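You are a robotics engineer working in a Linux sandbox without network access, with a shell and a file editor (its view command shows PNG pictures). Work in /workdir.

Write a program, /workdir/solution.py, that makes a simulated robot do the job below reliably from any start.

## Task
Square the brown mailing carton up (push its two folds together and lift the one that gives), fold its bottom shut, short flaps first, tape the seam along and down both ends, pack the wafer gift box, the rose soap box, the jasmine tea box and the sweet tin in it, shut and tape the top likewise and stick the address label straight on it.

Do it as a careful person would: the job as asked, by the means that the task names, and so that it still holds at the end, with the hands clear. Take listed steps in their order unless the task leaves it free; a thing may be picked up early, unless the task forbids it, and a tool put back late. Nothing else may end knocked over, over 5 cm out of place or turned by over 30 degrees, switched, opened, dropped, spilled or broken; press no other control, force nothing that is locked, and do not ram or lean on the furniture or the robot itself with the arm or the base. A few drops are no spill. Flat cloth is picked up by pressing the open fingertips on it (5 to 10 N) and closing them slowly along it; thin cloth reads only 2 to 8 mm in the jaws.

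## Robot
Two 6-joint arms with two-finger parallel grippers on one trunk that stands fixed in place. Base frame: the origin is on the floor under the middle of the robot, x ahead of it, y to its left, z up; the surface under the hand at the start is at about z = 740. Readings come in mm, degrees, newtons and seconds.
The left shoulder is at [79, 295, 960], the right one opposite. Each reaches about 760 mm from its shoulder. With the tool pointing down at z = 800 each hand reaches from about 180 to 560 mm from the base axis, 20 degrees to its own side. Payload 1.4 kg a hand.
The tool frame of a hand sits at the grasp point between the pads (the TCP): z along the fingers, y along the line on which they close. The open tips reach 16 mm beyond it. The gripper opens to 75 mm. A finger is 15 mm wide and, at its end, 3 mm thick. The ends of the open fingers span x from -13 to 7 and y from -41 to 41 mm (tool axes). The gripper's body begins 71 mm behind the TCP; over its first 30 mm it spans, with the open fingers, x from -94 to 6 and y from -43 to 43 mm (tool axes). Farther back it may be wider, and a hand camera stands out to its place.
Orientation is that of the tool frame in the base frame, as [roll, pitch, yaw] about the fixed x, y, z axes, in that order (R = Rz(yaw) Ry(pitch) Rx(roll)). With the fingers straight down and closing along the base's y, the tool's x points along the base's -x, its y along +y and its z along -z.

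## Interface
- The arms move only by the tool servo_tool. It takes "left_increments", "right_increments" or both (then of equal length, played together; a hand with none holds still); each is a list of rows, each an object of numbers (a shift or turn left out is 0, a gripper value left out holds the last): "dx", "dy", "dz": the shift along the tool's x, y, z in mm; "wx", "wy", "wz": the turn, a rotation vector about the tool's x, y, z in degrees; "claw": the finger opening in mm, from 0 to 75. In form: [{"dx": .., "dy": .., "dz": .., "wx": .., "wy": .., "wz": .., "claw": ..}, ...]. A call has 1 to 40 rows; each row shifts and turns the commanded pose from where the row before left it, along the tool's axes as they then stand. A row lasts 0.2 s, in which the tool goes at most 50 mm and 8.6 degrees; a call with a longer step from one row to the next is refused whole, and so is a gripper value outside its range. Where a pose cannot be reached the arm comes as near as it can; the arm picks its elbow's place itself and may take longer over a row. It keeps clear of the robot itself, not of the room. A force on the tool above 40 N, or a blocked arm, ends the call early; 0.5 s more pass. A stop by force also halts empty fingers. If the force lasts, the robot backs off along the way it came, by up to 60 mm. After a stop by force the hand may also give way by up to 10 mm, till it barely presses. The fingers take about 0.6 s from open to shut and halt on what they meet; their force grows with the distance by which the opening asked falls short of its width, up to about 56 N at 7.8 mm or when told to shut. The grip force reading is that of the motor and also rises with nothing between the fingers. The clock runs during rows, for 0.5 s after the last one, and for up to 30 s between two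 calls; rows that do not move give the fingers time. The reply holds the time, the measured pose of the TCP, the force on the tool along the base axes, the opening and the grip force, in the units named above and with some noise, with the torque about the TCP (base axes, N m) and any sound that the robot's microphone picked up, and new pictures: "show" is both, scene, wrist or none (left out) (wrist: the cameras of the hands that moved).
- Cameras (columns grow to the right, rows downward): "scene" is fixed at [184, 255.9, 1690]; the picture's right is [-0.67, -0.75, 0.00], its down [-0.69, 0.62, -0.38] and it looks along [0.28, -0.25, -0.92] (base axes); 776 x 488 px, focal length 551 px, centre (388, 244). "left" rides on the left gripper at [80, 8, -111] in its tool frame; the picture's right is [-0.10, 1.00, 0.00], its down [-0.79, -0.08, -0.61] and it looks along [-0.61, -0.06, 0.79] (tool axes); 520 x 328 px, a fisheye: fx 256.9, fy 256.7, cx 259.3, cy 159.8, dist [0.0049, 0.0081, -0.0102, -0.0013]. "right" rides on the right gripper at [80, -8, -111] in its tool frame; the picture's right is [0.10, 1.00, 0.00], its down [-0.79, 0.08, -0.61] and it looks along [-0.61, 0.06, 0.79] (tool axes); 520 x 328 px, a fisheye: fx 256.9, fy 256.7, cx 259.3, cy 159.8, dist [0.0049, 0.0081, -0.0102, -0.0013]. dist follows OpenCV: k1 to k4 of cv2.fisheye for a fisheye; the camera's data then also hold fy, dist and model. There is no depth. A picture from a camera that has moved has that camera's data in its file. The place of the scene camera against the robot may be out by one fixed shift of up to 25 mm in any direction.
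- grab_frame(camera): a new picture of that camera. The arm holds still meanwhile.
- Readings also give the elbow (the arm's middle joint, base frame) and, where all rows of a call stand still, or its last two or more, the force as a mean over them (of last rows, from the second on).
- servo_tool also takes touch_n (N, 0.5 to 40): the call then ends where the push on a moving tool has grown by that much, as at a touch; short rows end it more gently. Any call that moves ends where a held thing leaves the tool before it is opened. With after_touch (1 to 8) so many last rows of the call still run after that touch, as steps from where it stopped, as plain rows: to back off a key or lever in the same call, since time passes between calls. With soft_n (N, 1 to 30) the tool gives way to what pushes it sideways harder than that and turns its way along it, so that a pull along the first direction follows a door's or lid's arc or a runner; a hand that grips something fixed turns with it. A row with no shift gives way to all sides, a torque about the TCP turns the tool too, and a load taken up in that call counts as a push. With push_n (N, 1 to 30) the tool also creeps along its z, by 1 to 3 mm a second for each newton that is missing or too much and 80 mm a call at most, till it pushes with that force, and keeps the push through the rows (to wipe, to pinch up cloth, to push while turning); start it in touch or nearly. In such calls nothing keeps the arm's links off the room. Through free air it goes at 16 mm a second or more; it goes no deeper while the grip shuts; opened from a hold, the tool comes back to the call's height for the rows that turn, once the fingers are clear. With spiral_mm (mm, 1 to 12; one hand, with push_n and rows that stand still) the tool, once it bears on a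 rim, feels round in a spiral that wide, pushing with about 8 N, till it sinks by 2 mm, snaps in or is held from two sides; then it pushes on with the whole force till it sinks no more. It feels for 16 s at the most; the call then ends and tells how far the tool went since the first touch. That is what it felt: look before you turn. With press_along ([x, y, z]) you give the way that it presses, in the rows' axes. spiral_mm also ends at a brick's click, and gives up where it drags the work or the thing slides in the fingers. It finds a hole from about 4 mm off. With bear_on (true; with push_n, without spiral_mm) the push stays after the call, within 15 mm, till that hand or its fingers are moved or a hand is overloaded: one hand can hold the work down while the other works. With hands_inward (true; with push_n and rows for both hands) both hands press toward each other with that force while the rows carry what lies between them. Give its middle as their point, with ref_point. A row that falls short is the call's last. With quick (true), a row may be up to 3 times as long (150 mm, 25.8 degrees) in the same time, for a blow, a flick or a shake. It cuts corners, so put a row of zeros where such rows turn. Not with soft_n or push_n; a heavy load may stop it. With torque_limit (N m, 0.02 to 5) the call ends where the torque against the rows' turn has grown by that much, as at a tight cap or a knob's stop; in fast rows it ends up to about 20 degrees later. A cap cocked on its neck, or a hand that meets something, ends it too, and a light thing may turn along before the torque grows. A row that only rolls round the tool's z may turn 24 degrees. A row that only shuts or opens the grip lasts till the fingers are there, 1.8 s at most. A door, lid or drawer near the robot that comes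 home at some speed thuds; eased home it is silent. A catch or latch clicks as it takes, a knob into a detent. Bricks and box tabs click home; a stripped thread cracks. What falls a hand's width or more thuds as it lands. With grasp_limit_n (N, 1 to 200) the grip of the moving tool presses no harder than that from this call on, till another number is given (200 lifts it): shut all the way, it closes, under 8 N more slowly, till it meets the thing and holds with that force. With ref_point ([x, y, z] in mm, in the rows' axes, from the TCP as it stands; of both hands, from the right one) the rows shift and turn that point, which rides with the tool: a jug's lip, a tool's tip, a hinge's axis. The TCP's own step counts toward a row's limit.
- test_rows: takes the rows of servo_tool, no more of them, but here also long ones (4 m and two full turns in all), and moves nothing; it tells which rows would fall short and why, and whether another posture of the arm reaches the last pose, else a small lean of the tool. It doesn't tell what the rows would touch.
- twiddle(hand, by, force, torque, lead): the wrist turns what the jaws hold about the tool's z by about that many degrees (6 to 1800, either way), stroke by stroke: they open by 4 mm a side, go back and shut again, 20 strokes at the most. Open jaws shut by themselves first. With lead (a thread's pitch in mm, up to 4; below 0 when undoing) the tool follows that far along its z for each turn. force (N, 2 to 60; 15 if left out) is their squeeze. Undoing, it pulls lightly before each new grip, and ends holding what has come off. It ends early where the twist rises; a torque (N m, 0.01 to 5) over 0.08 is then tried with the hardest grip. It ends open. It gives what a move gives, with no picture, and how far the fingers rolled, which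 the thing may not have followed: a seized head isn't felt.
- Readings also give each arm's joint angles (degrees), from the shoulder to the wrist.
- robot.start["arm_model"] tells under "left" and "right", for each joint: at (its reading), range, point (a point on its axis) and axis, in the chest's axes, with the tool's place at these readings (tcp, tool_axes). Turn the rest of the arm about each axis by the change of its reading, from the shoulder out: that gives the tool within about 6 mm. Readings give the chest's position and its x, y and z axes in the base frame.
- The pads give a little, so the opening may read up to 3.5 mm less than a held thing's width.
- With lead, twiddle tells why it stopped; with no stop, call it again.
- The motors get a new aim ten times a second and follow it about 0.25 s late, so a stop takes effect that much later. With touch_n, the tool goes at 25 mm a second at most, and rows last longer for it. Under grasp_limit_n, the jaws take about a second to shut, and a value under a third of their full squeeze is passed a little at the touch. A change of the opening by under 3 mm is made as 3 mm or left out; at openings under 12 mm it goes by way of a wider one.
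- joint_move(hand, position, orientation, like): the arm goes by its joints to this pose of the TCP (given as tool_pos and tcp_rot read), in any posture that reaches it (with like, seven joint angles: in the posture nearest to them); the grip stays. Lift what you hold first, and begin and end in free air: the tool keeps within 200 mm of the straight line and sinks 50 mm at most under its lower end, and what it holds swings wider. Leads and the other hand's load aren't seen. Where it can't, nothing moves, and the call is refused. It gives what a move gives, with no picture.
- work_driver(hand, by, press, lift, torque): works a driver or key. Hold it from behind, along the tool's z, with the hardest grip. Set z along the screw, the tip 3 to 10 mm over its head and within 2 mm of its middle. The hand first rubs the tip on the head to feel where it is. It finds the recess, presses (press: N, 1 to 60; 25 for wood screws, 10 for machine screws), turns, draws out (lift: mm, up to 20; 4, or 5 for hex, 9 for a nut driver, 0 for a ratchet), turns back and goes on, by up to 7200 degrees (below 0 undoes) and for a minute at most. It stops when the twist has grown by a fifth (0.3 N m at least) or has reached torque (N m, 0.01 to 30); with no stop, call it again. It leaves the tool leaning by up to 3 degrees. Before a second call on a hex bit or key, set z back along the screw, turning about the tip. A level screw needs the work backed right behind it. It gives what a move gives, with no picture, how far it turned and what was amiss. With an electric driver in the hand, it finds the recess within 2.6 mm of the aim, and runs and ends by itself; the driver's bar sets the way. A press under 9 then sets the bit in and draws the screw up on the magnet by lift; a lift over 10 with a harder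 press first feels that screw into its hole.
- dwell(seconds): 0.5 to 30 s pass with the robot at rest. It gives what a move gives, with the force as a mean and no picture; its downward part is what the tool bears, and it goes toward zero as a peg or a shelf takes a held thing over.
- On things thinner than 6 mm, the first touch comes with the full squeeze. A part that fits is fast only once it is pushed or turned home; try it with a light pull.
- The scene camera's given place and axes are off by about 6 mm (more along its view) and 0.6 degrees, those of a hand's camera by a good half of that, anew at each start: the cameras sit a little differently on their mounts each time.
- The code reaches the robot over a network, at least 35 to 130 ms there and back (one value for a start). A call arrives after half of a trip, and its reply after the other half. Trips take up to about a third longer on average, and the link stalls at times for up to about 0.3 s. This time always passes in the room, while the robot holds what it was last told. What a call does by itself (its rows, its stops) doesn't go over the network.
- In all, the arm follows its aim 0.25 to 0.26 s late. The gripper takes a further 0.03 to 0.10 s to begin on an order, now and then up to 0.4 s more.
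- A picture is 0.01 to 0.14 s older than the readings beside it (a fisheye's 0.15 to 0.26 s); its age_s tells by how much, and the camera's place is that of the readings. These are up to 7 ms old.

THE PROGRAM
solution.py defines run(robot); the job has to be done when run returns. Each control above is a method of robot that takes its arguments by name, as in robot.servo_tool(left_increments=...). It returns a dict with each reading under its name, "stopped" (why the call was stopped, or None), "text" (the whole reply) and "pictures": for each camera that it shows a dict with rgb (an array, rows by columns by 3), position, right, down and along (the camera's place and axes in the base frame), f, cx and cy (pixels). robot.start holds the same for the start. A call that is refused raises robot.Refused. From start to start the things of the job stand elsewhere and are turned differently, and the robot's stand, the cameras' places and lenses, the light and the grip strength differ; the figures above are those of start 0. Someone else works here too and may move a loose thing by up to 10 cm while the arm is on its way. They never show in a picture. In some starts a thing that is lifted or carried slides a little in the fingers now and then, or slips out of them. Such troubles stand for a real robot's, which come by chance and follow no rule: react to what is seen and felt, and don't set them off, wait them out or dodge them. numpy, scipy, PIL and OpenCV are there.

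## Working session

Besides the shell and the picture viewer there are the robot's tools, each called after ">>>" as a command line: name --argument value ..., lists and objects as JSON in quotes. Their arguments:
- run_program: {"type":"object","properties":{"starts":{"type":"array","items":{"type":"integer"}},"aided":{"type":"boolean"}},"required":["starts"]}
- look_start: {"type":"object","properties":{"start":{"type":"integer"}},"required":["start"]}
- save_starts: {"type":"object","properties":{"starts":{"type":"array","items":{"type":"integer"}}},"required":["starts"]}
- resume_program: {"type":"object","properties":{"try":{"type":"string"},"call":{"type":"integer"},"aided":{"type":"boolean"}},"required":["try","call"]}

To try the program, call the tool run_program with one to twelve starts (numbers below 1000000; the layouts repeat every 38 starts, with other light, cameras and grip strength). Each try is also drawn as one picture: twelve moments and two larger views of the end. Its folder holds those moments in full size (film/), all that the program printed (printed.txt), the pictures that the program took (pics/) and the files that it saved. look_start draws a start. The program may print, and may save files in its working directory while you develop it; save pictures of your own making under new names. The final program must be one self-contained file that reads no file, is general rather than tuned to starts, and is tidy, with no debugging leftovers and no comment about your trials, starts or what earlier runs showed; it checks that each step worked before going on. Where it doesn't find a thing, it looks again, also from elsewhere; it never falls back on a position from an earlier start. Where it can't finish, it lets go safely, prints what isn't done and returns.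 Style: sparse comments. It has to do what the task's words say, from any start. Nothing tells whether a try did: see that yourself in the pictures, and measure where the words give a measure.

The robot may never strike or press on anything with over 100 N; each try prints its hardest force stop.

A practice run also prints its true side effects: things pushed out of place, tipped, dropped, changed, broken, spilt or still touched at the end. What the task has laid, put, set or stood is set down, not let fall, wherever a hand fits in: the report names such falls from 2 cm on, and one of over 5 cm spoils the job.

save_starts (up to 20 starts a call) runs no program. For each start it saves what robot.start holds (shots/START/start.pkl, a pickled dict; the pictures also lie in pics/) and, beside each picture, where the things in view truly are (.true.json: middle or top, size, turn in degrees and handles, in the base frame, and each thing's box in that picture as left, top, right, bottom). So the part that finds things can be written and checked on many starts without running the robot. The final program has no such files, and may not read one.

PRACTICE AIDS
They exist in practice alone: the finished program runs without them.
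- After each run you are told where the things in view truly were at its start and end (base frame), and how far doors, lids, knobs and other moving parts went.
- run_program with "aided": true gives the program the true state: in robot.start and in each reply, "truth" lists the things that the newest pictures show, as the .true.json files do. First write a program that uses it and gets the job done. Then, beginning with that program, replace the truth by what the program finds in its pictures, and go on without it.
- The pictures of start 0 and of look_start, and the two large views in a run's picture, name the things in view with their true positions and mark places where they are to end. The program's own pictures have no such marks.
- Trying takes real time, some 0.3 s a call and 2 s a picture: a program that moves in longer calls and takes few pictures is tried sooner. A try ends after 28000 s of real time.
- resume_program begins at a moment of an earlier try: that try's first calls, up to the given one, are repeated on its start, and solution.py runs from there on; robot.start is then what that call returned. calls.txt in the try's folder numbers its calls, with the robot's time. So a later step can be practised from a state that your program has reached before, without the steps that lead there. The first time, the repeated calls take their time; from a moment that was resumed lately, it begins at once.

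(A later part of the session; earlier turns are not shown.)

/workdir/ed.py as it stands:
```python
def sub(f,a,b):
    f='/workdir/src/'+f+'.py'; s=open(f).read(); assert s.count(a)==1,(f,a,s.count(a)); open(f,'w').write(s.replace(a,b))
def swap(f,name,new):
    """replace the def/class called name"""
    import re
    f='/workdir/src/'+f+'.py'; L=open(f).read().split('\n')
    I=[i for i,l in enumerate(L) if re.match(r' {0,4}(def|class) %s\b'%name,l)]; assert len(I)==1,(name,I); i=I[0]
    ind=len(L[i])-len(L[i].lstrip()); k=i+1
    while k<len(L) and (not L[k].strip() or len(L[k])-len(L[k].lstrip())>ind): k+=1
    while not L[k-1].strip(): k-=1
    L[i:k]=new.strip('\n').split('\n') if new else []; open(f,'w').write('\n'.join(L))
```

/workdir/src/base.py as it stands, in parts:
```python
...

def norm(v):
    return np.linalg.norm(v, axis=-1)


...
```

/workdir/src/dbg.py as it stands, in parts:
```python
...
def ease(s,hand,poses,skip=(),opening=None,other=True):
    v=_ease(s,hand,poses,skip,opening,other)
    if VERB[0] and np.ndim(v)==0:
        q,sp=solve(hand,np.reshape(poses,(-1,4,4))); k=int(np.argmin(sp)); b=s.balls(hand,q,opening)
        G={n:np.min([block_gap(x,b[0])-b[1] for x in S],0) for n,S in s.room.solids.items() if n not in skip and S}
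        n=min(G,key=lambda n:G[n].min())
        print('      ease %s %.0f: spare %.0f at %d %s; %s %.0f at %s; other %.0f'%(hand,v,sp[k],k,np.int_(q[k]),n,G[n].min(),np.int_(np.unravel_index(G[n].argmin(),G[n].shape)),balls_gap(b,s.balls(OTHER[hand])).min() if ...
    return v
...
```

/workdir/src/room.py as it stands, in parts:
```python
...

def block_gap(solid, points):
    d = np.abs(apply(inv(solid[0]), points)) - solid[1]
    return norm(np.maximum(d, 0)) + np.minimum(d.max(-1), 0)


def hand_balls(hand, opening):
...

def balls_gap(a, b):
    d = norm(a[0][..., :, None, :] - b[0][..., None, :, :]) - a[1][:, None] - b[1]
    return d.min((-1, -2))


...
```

```bash
cd /workdir && cat src/carton.py
```

```text
# ---------------------------------------------------------------- making up the carton

WORK_YAW = 20
LOOSE = (8, 10, 10, 10, 10)
FOLDS = ((0, 0, 0, 0), (0, 85, 0, 85), (0, 85, 0, 0), (0, 0, 0, 85), (35, 88, 0, 88), (0, 88, 45, 88), (45, 88, 45, 88))
FLAT_MIDDLE = vec(0, -HALF_W, 0)


def shut_carton(end):
    return carton_shape(end, (90,) * 4, (2, 6, 1, 6, 1))


class Folder(Bench):
    """Erects the carton, folds its flaps and turns it."""

    flat_spot = None

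    def find_spot(self):
        """A place within good reach of both hands where the carton can be turned round."""
        circle = rz(np.arange(0, 360, 15))[:, :, 0]

        def rate(p):
            room = min(self.elbow_room(p[None], "flat carton", *LIES) - 135, self.on_table(p + 90 * circle))
            crowd = sum(self.room.gap(p[None], 135, self.room.solids.keys() - {name}) < 0 for name in GOODS)
            return min(room, 20) + 3 * min(room, 0) - 3 * crowd - 0.12 * norm((p - (410, -50, TABLE)) * (1, 0.6, 1))

        self.spot = placed(*max(vec(*product(range(330, 500, 10), range(-260, 80, 10), [TABLE])), key=rate)[:2], WORK_YAW)

    def find_flat_spot(self):
        """A place for the flat carton where both hands get at its folds. The way there is kept free."""
        F = self.eyes.places["flat carton"]
        things = {name: self.footprint(name, T) for name, T in self.eyes.places.items() if name != "flat carton"}

        def needed(G):
            return [block(G, (-30, -325, -50), (95, 185, 50))] + [
                block(blend(F, G, s), (-127, -255, -50), (127, 105, 50)) for s in (0.5, 1)]

        def cost(G):
            blocks = needed(G)
            gaps = {name: min(block_gap(b, points).min() for b in blocks) for name, points in things.items()}
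            overhang = -self.on_table(apply(G, [(-75, 125, 0), (-75, -275, 0)]))
            overlap = max(0, overhang, 5 - gaps["feeder"], 5 - gaps.get("leaflet", 5))
            return (norm((apply(G, FLAT_MIDDLE) - (405, -70, TABLE)) * (1, 0.6, 1)) + 3 * abs(heading(G))
                    + 30 * sum(gaps[name] < 0 for name in GOODS) + 20 * overlap)

        grid = product(range(315, 481, 15), range(-310, 31, 20), (0, -8, 8, -16))
        self.flat_spot = min((placed(*p) @ pose(-FLAT_MIDDLE) for p in grid), key=cost)
        if cost(F) < cost(self.flat_spot) + 45:
            self.flat_spot = F
        self.reserved = needed(self.flat_spot)

    def slide_flat(self):
        """Drags the flat carton to its place under the fingertips."""
        arms = self.arms

        def paths(option):
            x, y, lean = option
            ways = {}
            for h in HANDS:
                T = blend(F, self.flat_spot, np.linspace(0, 1, 6)) @ tips(FLAT_MIDDLE + (x, y + 95 * SIDE[h], 10), down(0, lean, -20 * SIDE[h]))
                way = (T[-1] - T[0])[:3, 3]
                way /= max(norm(way), 10)
                ways[h] = np.array([raised(T[0], 45), raised(T[0], 6), pressing(h, T[0], -5 * UP),
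                                    *(pressing(h, shifted(P, 7 * way), 2.5 * way - 5 * UP) for P in T),
                                    pressing(h, T[-1], -4 * UP), raised(T[-1], 45)])
            return ways

        for _ in range(4):
            self.park(*HANDS)
            F = self.look("flat carton")
            if near(F @ pose(FLAT_MIDDLE), self.flat_spot @ pose(FLAT_MIDDLE), 12, 4):
                return
            ways = paths(choose(product((0, 40, 80, -40), (0, 60, -60), (8, 25)),
                                lambda o: arms.ease_both(paths(o), ("table", "flat carton"), 0), "slide the carton"))
            for h in HANDS:
                arms.travel(h, ways[h][0], claw=0)
            for part in (np.s_[1:3], np.s_[3:-2], np.s_[-2:]):
                arms.move({h: ways[h][part] for h in HANDS}, speed=60, rest=1)
            self.note("flat carton", self.flat_spot)
        self.park(*HANDS)
        self.look("flat carton")

    def packing_spot(self):
        """The work spot, with the carton's long side facing the right shoulder."""
        x, y = self.spot[:2, 3]
        return placed(x, y, atan(y + 300, x - 60) - 3)

    def carton(self, *shapes):
        """Looks at the carton with the hands out of the way."""
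        self.note("carton", self.eyes.places["carton"], *shapes)
        self.park(*HANDS)
        return self.look("carton")

    def flaps(self, end):
        """How far the far, left, near and right flaps are folded in."""
        shape = self.eyes.shapes["carton"]
        self.carton(shape, shut_carton(end), *(carton_shape(end, a, LOOSE, shape.angles[0]) for a in FOLDS))
        return self.eyes.shapes["carton"].angles[1:]

    def square_up(self):
        """The carton only gives if the fingertips push level with its creases, so the jaws are opened to suit."""
        arms = self.arms
        fold = {LEFT: HALF_L, RIGHT: -HALF_L - 2 * HALF_W}
        crease = {LEFT: 3.5, RIGHT: 8.0}
        level = dict.fromkeys(HANDS, 0.0)
        slide = 70

        def opening(h, style):
            return max(crease[h] / sin(style[1]) - 6, 0)

        def finger(h, style, inward, z=0, angle=0):
            (x, roll, lean), r, late = style, opening(h, style) / 2 + 3, max(angle - 30, 0) / 60
            inward, roll = inward + SIDE[h] * slide * late, roll + (38 - roll) * late
            if h == RIGHT:
                inward, z = inward + 2 * HALF_W * (1 - cos(angle)), z + 2 * HALF_W * sin(angle) - angle / 6
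            elif late:
                z += 4
            at = (x, fold[h] - SIDE[h] * (inward - r * cos(roll)), level[h] + z + r * sin(roll))
            return F @ tips(at, down(0, lean * late, -SIDE[h] * roll))

        def pushing(h, inward, angle, force):
            T = finger(h, style[h], inward, 0, angle)
            return pressing(h, T, -SIDE[h] * force * F[:3, 1] - 2 * UP * (angle <= 30 * (h == LEFT)))

        def rate(h, style):
            poses = [finger(h, style, -14), finger(h, style, 5), finger(h, style, 0, 0, 90)]
            room = arms.ease(h, poses, ("table", "flat carton"), opening(h, style), other=False)
            return min(room, 8) - 0.1 * abs(style[1] - 22) - 0.05 * abs(style[2])

        def styles(x):
            return {h: max(product([x], (16, 22, 30), (0, 15, -15)), key=lambda s: rate(h, s)) for h in HANDS}

        def span():
            return (arms.at(LEFT) - arms.at(RIGHT))[:3, 3] @ F[:3, 1]

        if "carton" in self.eyes.places:
            return True
        for _ in range(4):
            F = planned = self.eyes.places["flat carton"]
            style = choose(map(styles, (0, 15, -15, 30, -30)), lambda s: min(rate(h, s[h]) for h in HANDS), "get at the folds", 4)
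            for h in HANDS:
                arms.travel(h, finger(h, style[h], -14, 60), claw=opening(h, style[h]), rest=1)
            F = self.look("flat carton")
            if near(F, planned, 15, 5) and all(near(arms.aim[h], finger(h, style[h], -14, 60), 40, 10) for h in HANDS):
                break
        arms.move({h: [finger(h, style[h], -14, z) for z in (50, 12)] for h in HANDS})
        arms.move({h: pressing(h, finger(h, style[h], -14, -2), -3 * UP) for h in HANDS}, speed=40, rest=1)
        level = {h: (arms.at(h) - finger(h, style[h], 0))[2, 3] for h in HANDS}
        arms.move({h: [pushing(h, 0, 0, 0), pushing(h, 10, 0, 2)] for h in HANDS}, speed=40, rest=1)
        flat = span()
        arms.move({h: [pushing(h, 5, a, n) for a, n in ((10, 5), (22, 9), (30, 13))] for h in HANDS}, speed=70, rest=1)
        print('level', level, 'gave', flat - span())
        if flat - span() < 21:
            arms.move({h: [pushing(h, 0, 0, 0), finger(h, style[h], -14, 60)] for h in HANDS}, speed=70)
            raise Trouble("the carton did not give")
        arms.move({h: [pushing(h, 3, a, n) for a, n in ((45, 8), (60, 5), (75, 4), (90, 3))] for h in HANDS}, speed=70)
        self.forget("flat carton")
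        self.reserved = []
        self.note("carton", F @ pose((0, -slide, 0)), carton_shape("lying"))
        self.break_creases(style[RIGHT][0], style[RIGHT][2], level[RIGHT])

    def break_creases(self, x, lean, level):
        """Presses the opened carton over the other way, so that it springs back to square."""
        arms, F = self.arms, self.eyes.places["carton"]

        def corner(angle, force, above=0):
            roll = np.interp(angle, (90, 135), (35, 14))
            y = -HALF_L - 2 * HALF_W * cos(angle) + 38 - 24 * cos(roll)
            z = level + 2 * BOARD + 2 * HALF_W * sin(angle) - 22 * sin(roll) + above
            return pressing(RIGHT, F @ tips((x, y, z), down(0, lean, roll)), force * (0.25 * sin(angle) ** 4 * F[:3, 1] - UP))

        arms.go(RIGHT, corner(88, 0, 8), claw=44, speed=60, rest=1)
        arms.go(RIGHT, [corner(90, 5), corner(94, 11)], speed=60)
        arms.go(LEFT, shifted(arms.at(LEFT), F[:3, :3] @ vec(0, 45, 50)), speed=80)
        self.note("carton", F, carton_shape("lying", shear=10))
        self.park(LEFT)
        arms.go(RIGHT, [corner(a, n) for a, n in ((108, 11), (122, 10), (135, 9))], speed=70, rest=20)
        arms.go(RIGHT, [corner(a, n) for a, n in ((128, 5), (115, 4), (100, 2), (90, 0))] + [corner(85, 0, 45)], speed=90)
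        self.note("carton", F, carton_shape("lying", leeway=(15, 1, 1, 1, 1)))

    def stand_up(self, end):
        """Takes the lying carton by its upper near flap, and stands it on its far end at the work spot."""
        arms, F = self.arms, self.carton()
        lying, standing = self.eyes.shapes["carton"], carton_shape(end, leeway=(15, 3, 3, 3, 3))
        if lying.end == end:
            return True
        heel = vec(RIM[end] - WALL / 2, 0, 0)
        spot = self.spot if end == "bottom" else self.packing_spot()
        upright = spot @ pose((-OUT_W, 0, 0), ry(90)) @ pose(-heel)
        shear = lying.angles[0]

        def pinch(body, bend, slant, y, out=0):
            z = vec(cos(slant), sin(slant), 0)
            hinge = body @ pose((-WALL / 2, y + 2 * HALF_W * sin(shear), 2 * HALF_W * cos(shear) + 1.5 * BOARD), ry(bend))
            return hinge @ pose((-58 - out, 0, 0), axes(z, np.sign(slant) * np.cross(z, UP)))

        def path(steep, slant, y):
            first, last = pinch(F, steep, slant, y), pinch(upright, 0, slant, y)
            poses = []
            for s, lift in zip((0, 0.15, 0.3, 0.5, 0.7, 0.85, 1), (15, 15, 20, 30, 35, 35, 35)):
                bend = max(steep - 90 * s, 3)
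                yaw = s * wrap(heading(spot) - heading(F))
                T = pinch(F @ pose(UP * lift, rz(yaw)) @ about(heel, ry(90 * s)), bend, slant, y)
                T[:2, 3] = blend(first, last, s)[:2, 3]
                poses.append(T)
            return poses + [last]

        def entry(steep, slant, y):
            T = pose(pinch(F, 0, slant, y)[:3, 3], pinch(F, steep, slant, y)[:3, :3])
            return [shifted(T, F[:3, :3] @ vec(x, 0, z)) for x, z in ((-40, 70), (-40, 16), (-3, 12))]

        def leave(steep, slant, y):
            return pose(pinch(upright, -2, slant, y, 42)[:3, 3], pinch(upright, -30, slant, y)[:3, :3])

        def rate(option):
            y, steep, slant, hand = option
            way = steep, -SIDE[hand] * slant, y
            return arms.ease(hand, entry(*way) + path(*way) + [leave(*way)], ("carton",), 60, other=False)

        y, steep, slant, hand = choose(product((0, -20, 20), (25, 35, 45), (45, 32, 58), (RIGHT, LEFT)), rate, "stand the carton up", 4)
        way = steep, -SIDE[hand] * slant, y
        arms.travel(hand, entry(*way)[0], claw=60)
        arms.go(hand, entry(*way)[1:], speed=70)
        if not 0.8 < arms.grip(hand, 0) < 9:
            arms.go(hand, entry(*way)[::-1], claw=60, speed=70)
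            raise Trouble("the flap is not in the fingers")
        self.note("carton", F, lying, standing)
        arms.go(hand, path(*way)[:-1], speed=120, turn=25)
        arms.go(hand, path(*way)[-1], speed=40, rest=1)
        arms.grip(hand, 55)
        arms.go(hand, leave(*way), speed=120)
        self.note("carton", spot, standing, lying)

    def fold_short(self, end):
        """Both hands pinch the short flaps to square the carton, then push them far enough in that they stay level."""
        arms, S = self.arms, self.eyes.places["carton"]
        hinge, deepest = RIM[end] - BOARD, 148 if end == "bottom" else 140
        shear = self.eyes.shapes["carton"].angles[0]

        def finger(h, lean, angle, opening, frame=self.spot, shear=0):
            roll, r = np.interp(angle, (0, 45), (0, 20)), 50
            out = BOARD / 2 + np.interp(opening, (0, 8), (0, BOARD / 2))
            at = (-28, SIDE[h] * (HALF_L - r * sin(angle) + out * cos(angle)) - 28 * sin(shear), hinge + r * cos(angle) + out * sin(angle))
            return frame @ tips(at, down(shear, lean, -SIDE[h] * roll)) @ pose((0, -SIDE[h] * opening / 2, 0))

        def folding(h, angle, force):
            return pressing(h, finger(h, lean, angle, 30), force * (self.spot[:3, :3] @ vec(0, -SIDE[h] * cos(angle), -sin(angle))))

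        def above(h, lean):
            return raised(finger(h, lean + 20 * (end == "bottom"), 0, 0, S, shear), 44)

        def rate(lean):
            return arms.ease_both({h: np.array([above(h, lean)] + [finger(h, lean, a, 30) for a in (0, 30, 60, 90, deepest)])
                                   for h in HANDS}, ("carton",), 30)

        lean = choose((10, 15, 20, 25, 30, 0), rate, "fold the short flaps")
        for h in (RIGHT, LEFT):
            arms.travel(h, above(h, lean), claw=70)
        arms.move({h: finger(h, lean, 0, 0, S, shear) for h in HANDS}, speed=100)
        arms.move(dict(arms.aim), claw=0)
        arms.move({h: finger(h, lean, 0, 0) for h in HANDS}, speed=70, rest=1)
        self.note("carton", self.spot, carton_shape(end, (0, 85, 0, 85), LOOSE))
        arms.move({h: finger(h, lean, 0, 20) for h in HANDS}, claw=30, rest=2)
        stages = (8, 4), (18, 8), (35, 9), (60, 8), (90, 7), (115, 7), (135, 7), (deepest, 7)
        arms.move({h: [folding(h, *stage) for stage in stages] for h in HANDS}, speed=50, rest=40)
        arms.move({h: [finger(h, lean, 100, 30), raised(finger(h, lean + 20, 60, 30), 80)] for h in HANDS}, speed=120)

    def fold_long(self, end):
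        """The right hand keeps the short flaps down till the left one has turned the far flap over them.
        Then it folds the near flap, while the left one steadies the carton and ends holding both flaps down."""
        arms, S = self.arms, self.eyes.places["carton"]
        far, close = (min(a, 45) * (a > 10) for a in self.eyes.shapes["carton"].angles[1::2])

        def finger(h, angle, roll, opening, r=54, inward=0, downward=0):
            x, z = HALF_W - r * sin(angle) + BOARD * cos(angle), RIM[end] + r * cos(angle) + BOARD * sin(angle)
            y, lean = style[h]
            T = S @ pose((SIDE[h] * x, y, z), ry(-roll)) @ tips((-SIDE[h] * opening / 2, 0, 6), down(-90 * SIDE[h], lean))
            return pressing(h, T, S[:3, :3] @ vec(-SIDE[h] * inward, -SIDE[h] * 0.3 * inward, -downward))

        def folding(h, angle, roll, opening, r, force=8.5):
            return finger(h, angle, roll, opening, r, force * cos(angle), force * sin(angle))

        def twisting(angle, inward, downward):
            T = finger(LEFT, angle, angle, BOARD, 54, inward)
            return pressing(LEFT, T, -downward * UP, apply(inv(T) @ S, (0, style[LEFT][0], RIM[end])))

        def plan(option):
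            y, lean, roll = option
            style.update({LEFT: (y, lean), RIGHT: (y - 48, 50)})
            stages = (12, 36, 54), (30, 38, 54), (50, 42, 50), (70, 46, 45), (90, 52, 42), (90, 62, 42)
            return (S @ tips([(-30, 0, RIM[end] + 100), (-40, 0, RIM[end] - 14)], down(0, vec(25, 12), roll)),
                    {LEFT: finger(LEFT, far, far, BOARD), RIGHT: finger(RIGHT, 0, 15, BOARD)},
                    {LEFT: np.array([twisting(b, 8.5 * cos(a), 1.5) for a, b, r in stages]),
                     RIGHT: np.array([folding(RIGHT, a, 15, 30, r) for a, b, r in stages])})

        def rate(option):
            hold, start, paths = plan(option)
            first = {LEFT: np.array([start[LEFT], twisting(36, 0, 0)]), RIGHT: hold}
            return min(arms.ease_both(first, ("carton",), 50), arms.ease_both(paths, ("carton",), 30),
                       arms.ease(RIGHT, raised(start[RIGHT], 45), ("carton",), other=False))

        style = {}
        hold, start, paths = plan(choose(product((60, 70, 80), (50, 60, 70), (0, 5)), rate, "fold the long flaps"))
        if min(far, close) > 33:
            arms.travel(LEFT, raised(finger(LEFT, 45, 0, 74, 58), 45), claw=74)
            for angle, opening, r, force in ((45, 74, 58, 4), (60, 60, 54, 9), (75, 48, 54, 12), (90, 42, 54, 13)):
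                arms.go(LEFT, finger(LEFT, angle, 0, opening, r, 0, force), claw=opening, speed=60, rest=1)
            return self.note("carton", S, shut_carton(end))
        arms.travel(LEFT, raised(start[LEFT] @ pose(-far * UP), 45 - far), claw=50)
        arms.go(LEFT, start[LEFT], speed=100)
        if not 0.8 < arms.grip(LEFT, 0) < 9:
            raise Trouble("the flap is not in the fingers")
        if max(far, close) < 30:
            arms.travel(RIGHT, hold[0], claw=75)
            arms.go(RIGHT, hold[1], speed=120)
            arms.go(LEFT, [twisting(max(a, far), 0, 4.5) for a in (5, 20, 36)], speed=60, turn=25)
            arms.go(RIGHT, hold[0], speed=150)
        arms.travel(RIGHT, raised(start[RIGHT], 45), claw=50)
        arms.go(RIGHT, start[RIGHT], speed=100)
        arms.go(RIGHT, finger(RIGHT, 0, 15, 30), claw=30, speed=30)
        arms.move(paths, speed=60, turn=25)
        pic('scene')
        arms.go(LEFT, [folding(LEFT, 62, 50, 32, 54, 6), folding(LEFT, 72, 20, 32, 52, 9)], claw=32, speed=80)
        arms.go(LEFT, [folding(LEFT, 80, 0, 42, 53, 11), folding(LEFT, 90, 0, 42, 53, 13)], claw=42, speed=60, rest=20)
        away = finger(RIGHT, 90, 15, 30, 42)
        arms.go(RIGHT, [away, shifted(away, S[:3, :3] @ vec(0, -80, 60))], speed=100)
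        pic('scene')
        self.note("carton", S, shut_carton(end))

    def squeeze(self, middles, leans, half, force, roll, wide=0, hover=70):
        """Both hands' paths for pressing on opposite walls while the middle between them moves."""
        paths = {}
        for h in HANDS:
            def finger(k, out=0):
                return middles[k] @ tips((0, SIDE[h] * (half + 3 + out), 0), down(0, leans[h][k], -SIDE[h] * roll))

            pressed = [pressing(h, finger(k), -SIDE[h] * force * T[:3, 1]) for k, T in enumerate(middles)]
            paths[h] = np.array([raised(finger(0, 20 + wide), hover), finger(0, 20 + wide), finger(0, 3), *pressed,
                                 finger(-1, 20), raised(finger(-1, 30), 25)])
        return paths

    def carry(self, paths):
        for h in HANDS:
            self.arms.travel(h, paths[h][0], claw=0)
        self.arms.move({h: p[1] for h, p in paths.items()}, speed=120)
        self.arms.move({h: p[2:-2] for h, p in paths.items()}, speed=70, turn=30, rest=1)
        self.arms.move({h: p[-2:] for h, p in paths.items()}, speed=120)

    def turn(self, yaw):
        """Turns the carton at the work spot till it heads that way. A squeeze sets it square to the fingers."""
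        for _ in range(8):
            S, shape = self.carton(), self.eyes.shapes["carton"]
            height = min(RIM[shape.end] - 30, 135)
            roll, hover = (22, 70) if shape.angles[1] > 70 else (35, 115)
            wanted = wrap(yaw - heading(S) - 30) + 30
            if abs(wanted) < 12 and near(S, self.spot, 35, 360):
                self.note("carton", S @ pose(R=rz(180 * (cos(yaw) < 0))))
                return True

            def stroke(option):
                _, line, first, last, half = option
                lines = np.linspace(first, last, 8)
                middles = pose(np.linspace(S[:3, 3], self.spot[:3, 3], 8) + height * UP, rz(lines))
                leans = {h: 8 - 0.45 * SIDE[h] * lines for h in HANDS}
                return self.squeeze(middles, leans, half, 7, roll, (half + 25) / cos(first - line) - half - 25, hover)

            options = []
            for quarter, limit in product(range(4), (46, 40, 34, 28)):
                line = wrap(heading(S) + 90 * quarter)
                first, last = np.clip((line, line + wanted), -limit, limit)
                if abs(first - line) < (36 if quarter % 2 else 28):
                    options.append((abs(line + wanted - last), line, first, last, OUT_W if quarter % 2 else OUT_L))
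            option = choose(sorted(options, key=lambda o: o[0] + 0.1 * abs(o[1])),
                            lambda o: self.arms.ease_both(stroke(o), ("carton",), 0), "turn the carton", 3)
            self.carry(stroke(option))
            self.note("carton", pose(self.spot[:3, 3], rz(option[3] - option[1]) @ S[:3, :3]))
        raise Trouble("the carton will not turn")

    def tip_over(self):
        """Lifts the carton by the near top corners of its ends, so that it swings, and lays it on its far side."""
        self.carton()
        if self.eyes.shapes["carton"].end != "bottom":
            return True
        self.turn(WORK_YAW)
        S = self.eyes.places["carton"]
        outcomes = carton_shape("tipped"), carton_shape("top"), shut_carton("bottom")
        pivot, edge = vec(-56, 0, 146), vec(OUT_W, 0, 0)
        tilts, lifts = vec(0, 8, 20, 35, 50, 62, 75, 90), (0, 3, 6, 10, 10, 2, 0, 0)

        def swing(option):
            leans, yaw, back = option
            goal = pose(self.spot[:3, 3], rz(yaw)) @ pose((-back, 0, 0))
            middles = [blend(S, goal, min(tilt / 50, 1)) @ pose(apply(about(edge, ry(tilt)), pivot) + lift * UP)
                       for tilt, lift in zip(tilts, lifts)]
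            leans = dict.fromkeys(HANDS, np.interp(tilts, (0, 50, 90), leans))
            return self.squeeze(middles, leans, OUT_L, 9, 28), goal @ pose((OUT_W + HALF_TUBE, 0, 0))

        paths, lying = swing(choose(product(((30, -10, 0), (25, 0, 10), (20, 10, 20)), (15, 0, -15, -30), (170,)),
                                    lambda o: self.arms.ease_both(swing(o)[0], ("carton",), 0), "turn the carton over"))
        self.note("carton", S, *outcomes[::-1])
        self.carry(paths)
        self.note("carton", lying, *outcomes)
```

```bash
cd /workdir && cat src/tape.py src/pack.py src/label.py; cat dry.py; cat xb.py; cat dall.sh
```

```text
# ---------------------------------------------------------------- taping

TAPING_GRIP = pose(HANDLE, down(180, -20))
PRESS, DRAG = 6.5, 1.0


def gun_at(S, y, z, angle):
    """The gun upright over the seam with its roller's axle at y, z and its handle raised by angle."""
    return S @ pose((0, y, z), rx(angle) @ vec((0, 0, -1), (-1, 0, 0), (0, 1, 0))) @ pose(-ROLLER)


class Taper(Folder):
    """Works the tape gun with the right hand, while the left one holds the carton."""

    def gun_cost(self, T):
        """How badly the gun lies here for the grip that taping needs."""
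        return worry(self.grip_ease("gun", RIGHT, raised(T @ TAPING_GRIP, 8)), 10) / 4 + worry(self.out_of_way("gun", T), 0)

    def return_gun(self):
        def cost(T):
            miss = inv(self.homes["gun"]) @ T
            return np.where((norm(miss[:, :3, 3]) < 20) & (miss[:, 0, 0] > cos(10)), 0, np.inf)

        if "gun" in self.homes:
            self.look_round()
            self.bring("gun", cost)
        return True

    def take_gun(self):
        def plan(T):
            if self.gun_cost(T) == np.inf:
                raise Trouble("the tape gun has been moved")
            return RIGHT, TAPING_GRIP, 60

        self.pick("gun", plan, alone=False)

    def roller(self, y, z, angle=88, inward=0, downward=0):
        S = self.eyes.places["carton"]
        grip = self.arms.load[RIGHT]["grip"]
        return pressing(RIGHT, gun_at(S, y, z, angle) @ grip, inward * S[:3, 1] - downward * UP, apply(inv(grip), ROLLER))

    def roller_at(self):
        return apply(inv(self.eyes.places["carton"]) @ self.arms.at(RIGHT) @ inv(self.arms.load[RIGHT]["grip"]), ROLLER)

    def roll(self, path, speed=50, **options):
        """Leads the gun along, and counts how often the tape is heard to run."""
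        self.arms.go(RIGHT, path, speed=speed, **options)
        return (self.arms.reading.get("heard") or "").count("rip")

    def cut(self, y, top):
        self.roll([self.roller(y, top + 12, 95), self.roller(y - 60, top + 105, 105)], 150)
        if "snap" not in (self.arms.reading.get("heard") or ""):
            self.roll(self.roller(y - 120, top + 105, 105), 150)

    def tack(self, end):
        """A short strip holds the flaps shut, which frees the left hand."""
        arms, top = self.arms, RIM[end] + 14
        self.take_gun()
        arms.travel(RIGHT, self.roller(-97, top + 45))
        runs = self.roll([self.roller(-97, top + 5), self.roller(-97, top, 88, 0, PRESS)], rest=1)
        runs += self.roll([self.roller(y, top, 88, DRAG, PRESS) for y in (-80, -55, -30)])
        self.cut(-30, top)
        if runs < 2:
            raise Trouble("the tape did not take")
        arms.go(LEFT, shifted(arms.at(LEFT), 60 * UP + 40 * self.eyes.places["carton"][:3, 1]), speed=100)

    def tape(self, end):
        """Runs a strip up the right end and along the seam, while the left hand braces the other end."""
        arms, S = self.arms, self.eyes.places["carton"]
        rim, top, wall = RIM[end], RIM[end] + 14, -OUT_L - 12

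        def brace(lean, out=0, above=0):
            return S @ tips((0, OUT_L + out - 30 * cos(25), rim + BOARD + above - 30 * sin(25)), down(0, lean, -25))

        def both(*stages, **options):
            arms.move({RIGHT: [self.roller(y, z, 92, n) for y, z, n in stages],
                       LEFT: [pressing(LEFT, brace(lean), -9 * UP - 0.7 * n * S[:3, 1]) for y, z, n in stages]}, **options)

        if not arms.load[RIGHT]:
            self.take_gun()
        arms.travel(RIGHT, self.roller(wall - 35, rim - 20, 92))
        lean = choose((0, 12, 24), lambda l: arms.ease(LEFT, [brace(l), brace(l, 14, 50)], ("carton",), 60), "brace the carton")
        arms.travel(LEFT, brace(lean, 14, 50), claw=60)
        arms.move({LEFT: [brace(lean, 14, 5), pressing(LEFT, brace(lean, 8), -5 * UP)],
                   RIGHT: self.roller(wall - 20, rim - 68, 92)}, speed=70)
        both((wall - 4, rim - 68, 0), (wall, rim - 68, 5.5), speed=60, rest=1)
        both(*[(wall, z, 5.5) for z in (rim - 48, rim - 28, rim - 6)], speed=40)
        edge = self.roller_at()[1] + 4
        both((edge - 8, rim + 2, 3), (edge - 4, top + 12, DRAG), (edge + 6, top + 12, DRAG), speed=60, rest=1)
        self.roll([self.roller(edge + 6, top, 88, DRAG, n) for n in (0, PRESS)], 80)
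        pic('scene')
        if self.roller_at()[2] < top - 12:
            raise Trouble("the roller did not get over the edge")
        along = self.roll([self.roller(y, top, 88, DRAG, PRESS) for y in (-70, -35, -10)])
        arms.go(LEFT, [brace(lean, 8), brace(lean, 20, 50)], speed=100)
        self.park(LEFT)
        along += self.roll([self.roller(y, top, 88, DRAG, PRESS) for y in (25, 60, edge + 200)])
        self.cut(edge + 200, top)
        print('runs', along)
        self.put(RIGHT, arms.load[RIGHT]["taken"])

    def taped(self, end):
        """Whether tape shows all down the right end, along the seam and down the left end. It is redder than the card."""
        def redness(view, track, xs):
            px = view.project(apply(self.eyes.places["carton"], vec(*track)[:, None] + np.outer(xs, (1, 0, 0))))
            seen = sample(view.clear, px)
            rgb = (sample(view.rgb, px) * seen[..., None]).sum(1) + 1e-6
            return np.where(seen.mean(1) > 0.2, np.log(rgb[:, 0] / rgb[:, 2]), np.nan)

        walls, seam = {}, []
        for h in HANDS:
            track = [(0, SIDE[h] * OUT_L, RIM[end] - d) for d in (44, 33, 22, 11)] + [(0, y, RIM[end] + BOARD) for y in range(-99, 100, 18)]
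            view = self.eyes.view(h)
            excess = redness(view, track, range(-14, 15, 2)) - redness(view, track, np.r_[-56:-33:3, 35:57:3])
            print('   tape', h, np.int_(np.nan_to_num(100 * excess, nan=-99)))
            walls[h], seam = not np.any(excess[:4] < 0.1) and np.any(excess[:4] > 0.1), seam + [excess[4:]]
        return walls[RIGHT], np.all(np.fmax(*seam) > 0.25), walls[LEFT]

    def seal(self, end):
        """Does what comes next toward shutting and taping the upper end."""
        flaps = self.flaps(end)
        if min(flaps[1::2]) < 50 and max(flaps[::2]) < 25:
            return self.fold_short(end)
        shut = min(flaps[::2]) > 75
        right, seam, left = self.taped(end) if shut else (False,) * 3
        if right and seam and left:
            return True
        self.look_round()
        self.turn(WORK_YAW + 180 * (right and not left))
        if self.bring("gun", self.gun_cost):
            self.turn(WORK_YAW)
        if not shut:
            self.fold_long(end)
            self.tack(end)
        self.tape(end)


# ---------------------------------------------------------------- packing

# Side (left, right), and how far along the seam the good and the fingers are from the carton's middle.
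SLOTS = {"wafer gift box": (1, 50, 43), "rose soap box": (-1, 64, 48),
         "jasmine tea box": (1, 58, 46), "sweet tin": (-1, 48, 48)}


class Packer(Taper):
    """Puts the goods into the open carton with the right hand, whose wrist only fits in along the far wall."""

    def packing_grip(self, name, yaw):
        """The hand only fits into the carton with its camera's side raised."""
        _, middle, fingers = SLOTS[name]
        return pose(R=rz(yaw)) @ tips((middle - fingers, 0, GOODS[name][2] - 15), down(0, -fingers / 2.05))

    def packing_eases(self, name, T):
        return self.grip_ease(name, RIGHT, T[..., None, :, :] @ self.packing_grip(name, LIES[name][0].turns))

    def good_cost(self, name, T):
        """How badly a good lies here for being taken straight into the carton."""
        return worry(self.packing_eases(name, T).max(-1))

    def way_in(self, name, tilt):
        """From above the carton's middle, where the flaps leave most room, down to the good's place."""
        side, y, _ = SLOTS[name]
        x, y, z, roll = vec((tilt, y - 20, 205, tilt), (tilt, y - 17, 150, 0.7 * tilt), (5, y - 10, 100, 4),
                            (24, y - 5, 72, 17), (36, y, 54, 20), (36, y, 17, 22)).T
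        return self.eyes.places["carton"] @ pose(np.c_[x, side * y, z], ry(-roll)) @ self.packing_grip(name, -90 * side)

    def inside(self, name):
        """Whether the good's colour shows in the carton, from afar or else from right above it."""
        S = self.eyes.places["carton"]
        points = apply(S, list(product(range(-65, 66, 5), range(-95, 96, 5), [35])))
        for camera in ("scene", RIGHT):
            if camera == RIGHT:
                self.arms.travel(RIGHT, S @ pose((10, 0, 215), down(0, 0)), rest=1)
            n = (self.eyes.view(camera).evidence(GOODS[name][3], points) > 0.5).sum()
            print('   inside', name, camera, n)
            if n > 25:
                return True
        self.park(RIGHT)
        return False

    def pack(self, name):
        def plan(T):
            eases = self.packing_eases(name, T)
            if eases.max() < -4:
                raise Trouble("the %s has been moved" % name)
            return RIGHT, self.packing_grip(name, LIES[name][0].turns[eases.argmax()]), 60

        arms = self.arms
        self.look_round()
        if name not in self.eyes.places:
            self.carton()
            if self.inside(name):
                return True
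            self.look(name)
        self.bring(name, lambda T: self.good_cost(name, T))
        self.turn(heading(self.packing_spot()))
        tilt = choose((8, 14, 20), lambda t: arms.ease(RIGHT, self.way_in(name, t), ("carton",)), "reach into the carton")
        self.pick(name, plan)
        path = self.way_in(name, tilt)
        arms.travel(RIGHT, path[0])
        with suppress(Trouble):
            arms.go(RIGHT, path[1:-1], speed=90)
            arms.go(RIGHT, path[-1], speed=60, rest=1)
        print('   at', (inv(self.eyes.places["carton"]) @ arms.at(RIGHT))[:3, 3], 'for', (inv(self.eyes.places["carton"]) @ path[-1])[:3, 3])
        pic('scene', RIGHT)
        height = arms.at(RIGHT)[2, 3]
        if height < path[-1, 2, 3] + 48:
            arms.load[RIGHT] = None
            arms.grip(RIGHT, GOODS[name][1] + 7)
        arms.go(RIGHT, [T for T in path[:0:-1] if T[2, 3] > height + 5] + [path[0]], speed=120)
        if arms.load[RIGHT]:
            raise Trouble("the %s does not go in" % name)


# ---------------------------------------------------------------- labelling
# A label's frame lies in its middle, with x along it and away from the end that is gripped.

LABEL_ON_FEEDER = pose((-26, 0, 75.5))
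TAB = 38.0


def label_grip(tilt, slant, bend=None, opening=0):
    """The fingers at the label's free end, which the lower one has bent up that far."""
    bend = tilt if bend is None else bend
    edge = vec(-TAB / 2 - TAB * cos(bend), 0, TAB * sin(bend))
    return pose(edge, ry(tilt - 90)) @ tips((opening / 2, 0, -19), down(90, slant))


class Labeller(Packer):
    """Takes the label from its feeder with the left hand, and sticks it on along the seam."""

    def label_place(self):
        return self.eyes.places["carton"] @ pose((-22, 0, RIM["top"] + BOARD), rz(-90))

    def laying(self, slant):
        """The hand's way while the label settles from its far end on."""
        return [self.label_place() @ pose((50 * (1 - cos(a)), 0, 2 * TAB * sin(a) + z)) @ label_grip(45, slant)
                for a, z in ((52, 45), (52, 5), (35, 0), (18, 0), (0, -2))]

    def take_label(self):
        arms = self.arms

        def way(L, tilt, slant):
            wide = min(1.1 * tilt, 75)
            under = label_grip(tilt, slant, 0, wide)
            return L @ np.array([shifted(under, (-25, 0, 50)), shifted(under, (-22, 0, 2)), under,
                                 shifted(label_grip(tilt, slant), (15, 0, 90))])

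        def plan(L):
            return choose(product((45, 55, 65), (0, 15, -15, 30, -30)), lambda o: min(
                arms.ease(LEFT, way(L, *o), ("feeder",), 60), arms.ease(LEFT, self.laying(o[1]), ("carton",), 0)), "take the label", 4)

        L = self.look("feeder") @ LABEL_ON_FEEDER
        for _ in range(4):
            arms.travel(LEFT, way(L, *plan(L))[0], claw=75, rest=1)
            L = self.look("feeder", ("scene", LEFT)) @ LABEL_ON_FEEDER
            tilt, slant = plan(L)
            above, before, under, lifted = way(L, tilt, slant)
            if near(above, arms.aim[LEFT], 25, 20):
                break
        wide = min(1.1 * tilt, 75)
        arms.go(LEFT, above, claw=wide)
        arms.settle(LEFT, before)
        lag = (arms.aim[LEFT] - before)[:3, 3] / 2
        arms.go(LEFT, shifted(under, lag), speed=50)
        pic(LEFT)
        for share in (0.35, 0.75):
            arms.go(LEFT, shifted(L @ label_grip(tilt, slant, tilt * share, wide * (1 - share)), lag), claw=wide * (1 - share))
        arms.go(LEFT, shifted(L @ label_grip(tilt, slant), lag), claw=0, rest=4, grasp_limit_n=7)
        arms.grip(LEFT, 0, grasp_limit_n=200)
        arms.go(LEFT, lifted, speed=50)
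        grip = label_grip(90, slant)
        balls = vec(*product((-20, 20), (-5,), (35, 65, 95), (22,)))
        arms.load[LEFT] = dict(name="label", balls=balls, weight=0, middle=(0, 0, 0), width=0, slant=slant)

    def stick_label(self):
        """The glue holds on to the finger too, so the right hand keeps the label down while the left one lets go."""
        arms, L = self.arms, self.label_place()
        path = self.laying(arms.load[LEFT]["slant"])

        def dab(x, force=6, y=0):
            T = L @ tips((x, y, 0), down(90, 8, 22))
            return [raised(T, 12), pressing(RIGHT, T, -force * UP)]

        arms.travel(LEFT, path[0], rest=1)
        pic('scene', LEFT, RIGHT)
        arms.go(LEFT, path[1:], speed=50, rest=1)
        pic('scene', LEFT, RIGHT)
        arms.load[LEFT] = None
        arms.travel(RIGHT, raised(dab(22)[0], 25), claw=0)
        arms.go(RIGHT, dab(22, 10), speed=60, rest=1)
        arms.grip(LEFT, 14)
        pic('scene', LEFT)
        arms.go(LEFT, shifted(path[-1], L[:3, :3] @ vec(-25, 0, -6)), speed=40)
        pic('scene', LEFT)
        arms.go(LEFT, shifted(path[-1], L[:3, :3] @ vec(-70, 0, 0)), speed=40)
        pic('scene', LEFT)
        arms.go(LEFT, raised(arms.aim[LEFT], 50))
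        for x in (47, 9, -9, -28, -47):
            arms.go(RIGHT, [raised(arms.at(RIGHT), 14), *dab(x)], speed=80, rest=2)
        arms.go(RIGHT, raised(arms.at(RIGHT), 50))

    def label(self):
        self.turn(WORK_YAW)
        if not self.arms.load[LEFT]:
            self.take_label()
        self.stick_label()
        self.carton()
        return True
import sys,pickle,io,json,re,numpy as np
FAST=__import__('os').environ.get('FAST')
LAY=pickle.load(open('layouts.pkl','rb'))
src=open('solution.py').read().replace("_out=open('out.txt','w')","import io; _out=io.StringIO()").replace("pickle.dump(P.log,open('log.pkl','wb'))","pass")
for a in('flat - span() < 21','runs < 2','self.roller_at()[2] < top - 12'): src=src.replace(a,'False')
src=src.replace('edge = self.roller_at()[1] + 4','edge = wall + 4')
def dry(s,spot=None):
    ns={}; exec(compile(src,'solution.py','exec'),ns); lay=dict(LAY[s%38]); table=lay.pop('table')
    class Fake:
        Refused=type('Refused',(Exception,),{})
        def __init__(f):
            f.start=dict(pickle.load(open(f'shots/{s%38}/start.pkl','rb')))
            if ns['STATE']: f.start=pickle.loads(ns['base64'].b64decode(ns['STATE']))['reading']
            f.o=dict(f.start,stopped=None,text='',pictures={},heard='rip '*9+'snap'); f.T={h:ns['read_pose'](f.o,h) for h in('left','right')}
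        def servo_tool(f,**k):
            for h in f.T:
                rows=k.get(h+'_increments',[]); worst=99
                for r in rows:
                    d=[r['dx'],r['dy'],r['dz']]; w=[r['wx'],r['wy'],r['wz']]
                    assert np.linalg.norm(d)<=50 and np.linalg.norm(w)<=8.6,(d,w)
                    f.T[h]=f.T[h]@ns['pose'](d,ns['turned'](w)); worst=min(worst,ns['solve'](h,f.T[h])[1])
                    if 'claw' in r:
                        fr=sys._getframe(); wd=0
                        while fr and not wd: wd=fr.f_locals['shape'].width if fr.f_code.co_name=='pick' else 0; fr=fr.f_back
                        f.o[h+'_opening']=r['claw'] or wd or 3
                if rows: n=len(rows)
                if worst<-1: ns['print']('DRY out of reach',h,round(worst,1),len(ns['P'].log))
                f.o[h+'_tool_pos']=f.T[h][:3,3]; f.o[h+'_tcp_rot']=ns['Rotation'].from_matrix(f.T[h][:3,:3]).as_euler('xyz',degrees=True)
            f.o['t']=round(f.o['t']+n*.2+.6,1)
            return dict(f.o)
        def grab_frame(f,**k): return dict(f.o)
        dwell=test_rows=grab_frame
    def stock(j,r): j.eyes.places.update(lay); j.table=table
    ns['Bench'].take_stock=stock
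    ns['Bench'].glance=lambda j,n,c=0,guess=None:dict(T=j.eyes.places[n],angles=j.eyes.shapes[n].angles,share=1,count=100)
    ns['Packer'].inside=lambda j,n:True
    tp=ns['Taper'].tape
    def tape(j,end): tp(j,end); j.strips=getattr(j,'strips',0)+1
    ns['Taper'].tape=tape; ns['Taper'].taped=lambda j,end:(True,True,j.strips%2==0)
    ns['steps'].__defaults__=(99,1)
    if FAST:
        def travel(a,h,T,skip=(),margin=22,claw=None,rest=0):
            if a.motors(h,T)[1]<-4: raise ns['Trouble']('unreachable')
            f=a.robot.r; a.sent[h]=f.T[h]=a.command(h,T); a.go(h,T,claw=claw)
        ns['Arms'].travel=travel
    if spot: ns['Folder'].find_spot=lambda j:setattr(j,'spot',ns['placed'](*spot))
    if 'DRY' in ns: ns['DRY'](ns)
    ns['run'](Fake()); j=ns['P'].job
    return ns['_out'].getvalue()+'spot %s'%(None if j.spot is None else j.spot[:2,3])
if __name__=='__main__':
    if len(sys.argv)==2:
        t=dry(int(sys.argv[1])).split('\n')
        print('\n'.join(l[:200] for l in t if not l.startswith(('#','      gun')))); print([l for l in t if l.startswith('#')][-1:])
    else:
        for s in sys.argv[2:]:
            t=dry(int(s)).split('\n')
            print(s,t[-1],'steps',sum(l.startswith('===') and ' done ' in l for l in t),'|',*dict.fromkeys([re.sub(r'\s+',' ',l).replace('chose','')[:70 if 'ease' in l or 'TR' in l or 'shift' in l else 34]+' |' for l in t if re.search(r'^DRY|TROUBLE|Error|^      ease \w+ -|shift.*cost ([5-9]|\d\d|inf)|chose [a-z ]+ (-|[01]\.)',l) and 'chose fetch' not in l]),flush=True)
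import sys,pickle,glob,base64,os
src=''.join(open(f'src/{f}.py').read() for f in open('order.txt').read().split()+['dbg','x'])
if len(sys.argv)>1:
    d=__import__('rd').rd(sys.argv[1]); n=int(sys.argv[2])
    L=pickle.load(open(d+'/log.pkl','rb'))
    rd=[r for r in L[:n+1] if r and 'left_tool_pos' in r][-1]
    truth={t['name'].replace('brown mailing carton','c'):t for r in L[:n+1] if r and r.get('pictures') for t in r.get('truth') or []}
    st=dict(n=n,state=L[n]['state'],truth=truth,reading={k:v for k,v in rd.items() if k not in('pictures','state','truth')})
    src=src.replace('STATE=None','STATE=%r'%base64.b64encode(pickle.dumps(st)).decode()); print('resume',d,'t',rd['t'])
compile(src,'solution.py','exec')
open('solution.py','w').write(src)
export OMP_NUM_THREADS=1; cd /workdir
L=${@:-$(seq 0 37)}; A=$(echo $L | tr ' ' '\n' | awk 'NR%2'); B=$(echo $L | tr ' ' '\n' | awk '!(NR%2)')
python3 dry.py s $A > /tmp/d1.txt 2>&1 & python3 dry.py s $B > /tmp/d2.txt 2>&1; wait; sort -n /tmp/d1.txt /tmp/d2.txt
```

```bash
cd /workdir && export OMP_NUM_THREADS=1 && cat > /tmp/e.py <<'EOF'
from ed import *
swap('base','norm','''def norm(v):
    return np.sqrt(np.einsum("...i,...i", v, v))
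''')
swap('room','block_gap','''def block_gap(solid, points):
    T, half = solid
    d = np.abs(T[:3, :3].T @ np.reshape(points, (-1, 3)).T - (T[:3, 3] @ T[:3, :3])[:, None]) - half[:, None]
    return (norm(np.maximum(d, 0).T) + np.minimum(d.max(0), 0)).reshape(np.shape(points)[:-1])
''')
swap('room','balls_gap','''def balls_gap(a, b):
    squares = norm(a[0])[..., :, None] ** 2 + norm(b[0])[..., None, :] ** 2 - 2 * a[0] @ b[0].swapaxes(-1, -2)
    return (np.sqrt(np.abs(squares)) - a[1][:, None] - b[1]).min((-1, -2))
''')
EOF
python3 - < /tmp/e.py && python3 xb.py && time python3 dry.py 0 | tail -60
```

```text
   chose brace the carton 27.3 0 (1, 0.0s)
runs 18
=== 4 seal ['bottom'] round at call 103
   chose turn the carton 10.3 (64.0 -70.0 -46.0 46.0 78.8) (1, 0.0s)
   chose turn the carton 7.0 (0.0 -44.0 -44.0 20.0 108.8) (1, 0.0s)
   chose brace the carton 27.3 0 (1, 0.0s)
runs 18
=== 4 seal ['bottom'] round at call 143
=== 4 seal ['bottom'] done at call 144
   chose turn the carton over 14.9 ((30 -10 0) 0 170) (2, 0.0s)
=== 5 tip_over [] round at call 149
=== 5 tip_over [] done at call 151
   chose stand the carton up 24.3 (0 25 45 left) (2, 0.0s)
=== 6 stand_up ['top'] round at call 158
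=== 6 stand_up ['top'] done at call 159
   shift wafer gift box left  cost 0.3 [612 263] 159 -> [345 175] 180 z [-0.4  0.  -0.9]
   chose reach into the carton 9.6 8 (1, 0.0s)
   at [26.3 40.3 53.8] for [23.  39.1 49.1]
=== 7 pack ['wafer gift box'] round at call 182
=== 7 pack ['wafer gift box'] done at call 183
   shift rose soap box right drag cost 4.1 [601 -78] -165 -> [ 590 -175] -165 z [-0.4 -0.2 -0.9]
   shift rose soap box right  cost 0.3 [ 590 -175] -165 -> [ 555 -420] -135 z [-0.4  0.  -0.9]
   chose reach into the carton 7.7 8 (1, 0.0s)
   at [ 27.5 -44.6  49.9] for [ 24.6 -43.5  45.3]
=== 8 pack ['rose soap box'] round at call 216
=== 8 pack ['rose soap box'] done at call 217
   chose turn the carton 9.5 (82.53767779197437 -57.462322208025626 -40.0 40.0 78.8) (2, 0.0s)
   chose turn the carton 12.9 (0.0 -50.0 -34.0 32.537677791974374 108.8) (3, 0.0s)
=== 9 change_sides [] done at call 231
   shift jasmine tea box left  cost 0.7 [581 135] 31 -> [345 175] 0 z [ 0.4  0.  -0.9]
   chose reach into the carton 11.4 8 (1, 0.0s)
   at [24.8 43.  57.5] for [21.6 41.7 52.7]
=== 10 pack ['jasmine tea box'] round at call 254
=== 10 pack ['jasmine tea box'] done at call 255
   shift sweet tin left  cost 0.3 [616  22] 54 -> [380 140] 45 z [-0.  -0.6 -0.8]
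   chose reach into the carton 9.5 8 (1, 0.0s)
   at [ 25.7 -44.4  54.4] for [ 22.7 -43.5  49.9]
=== 11 pack ['sweet tin'] round at call 279
=== 11 pack ['sweet tin'] done at call 280
   chose fold the short flaps 14.3 10 (1, 0.0s)
=== 12 seal ['top'] round at call 289
   chose fold the long flaps 7.5 (60 50 5) (2, 0.0s)
   chose brace the carton 25.9 0 (1, 0.0s)
runs 18
=== 12 seal ['top'] round at call 337
   chose turn the carton 18.2 (64.0 -70.0 -46.0 46.0 78.8) (1, 0.0s)
   chose turn the carton 17.9 (0.0 -44.0 -44.0 20.0 108.8) (1, 0.0s)
   chose brace the carton 25.9 0 (1, 0.0s)
runs 18
=== 12 seal ['top'] round at call 377
=== 12 seal ['top'] done at call 378
   chose take the label 12.2 (45 -15) (3, 0.0s)
   chose take the label 12.2 (45 -15) (3, 0.0s)
=== 13 label [] done at call 416
   shift gun right  cost 0.1 [ 450 -350] 45 -> [ 485 -385] 14 z [ 0.2  0.  -1. ]
=== 14 return_gun [] done at call 428
=== 15 clear_off [] done at call 429
=== end at call 429
spot [410. -50.]
['#429 park/travel r t 889.6 [ 291 -420  986] e [1 0 1] F [ 0.3  1.  -0.9] op 75.0']
real	0m28.327s
user	0m27.837s
sys	0m0.483s
```

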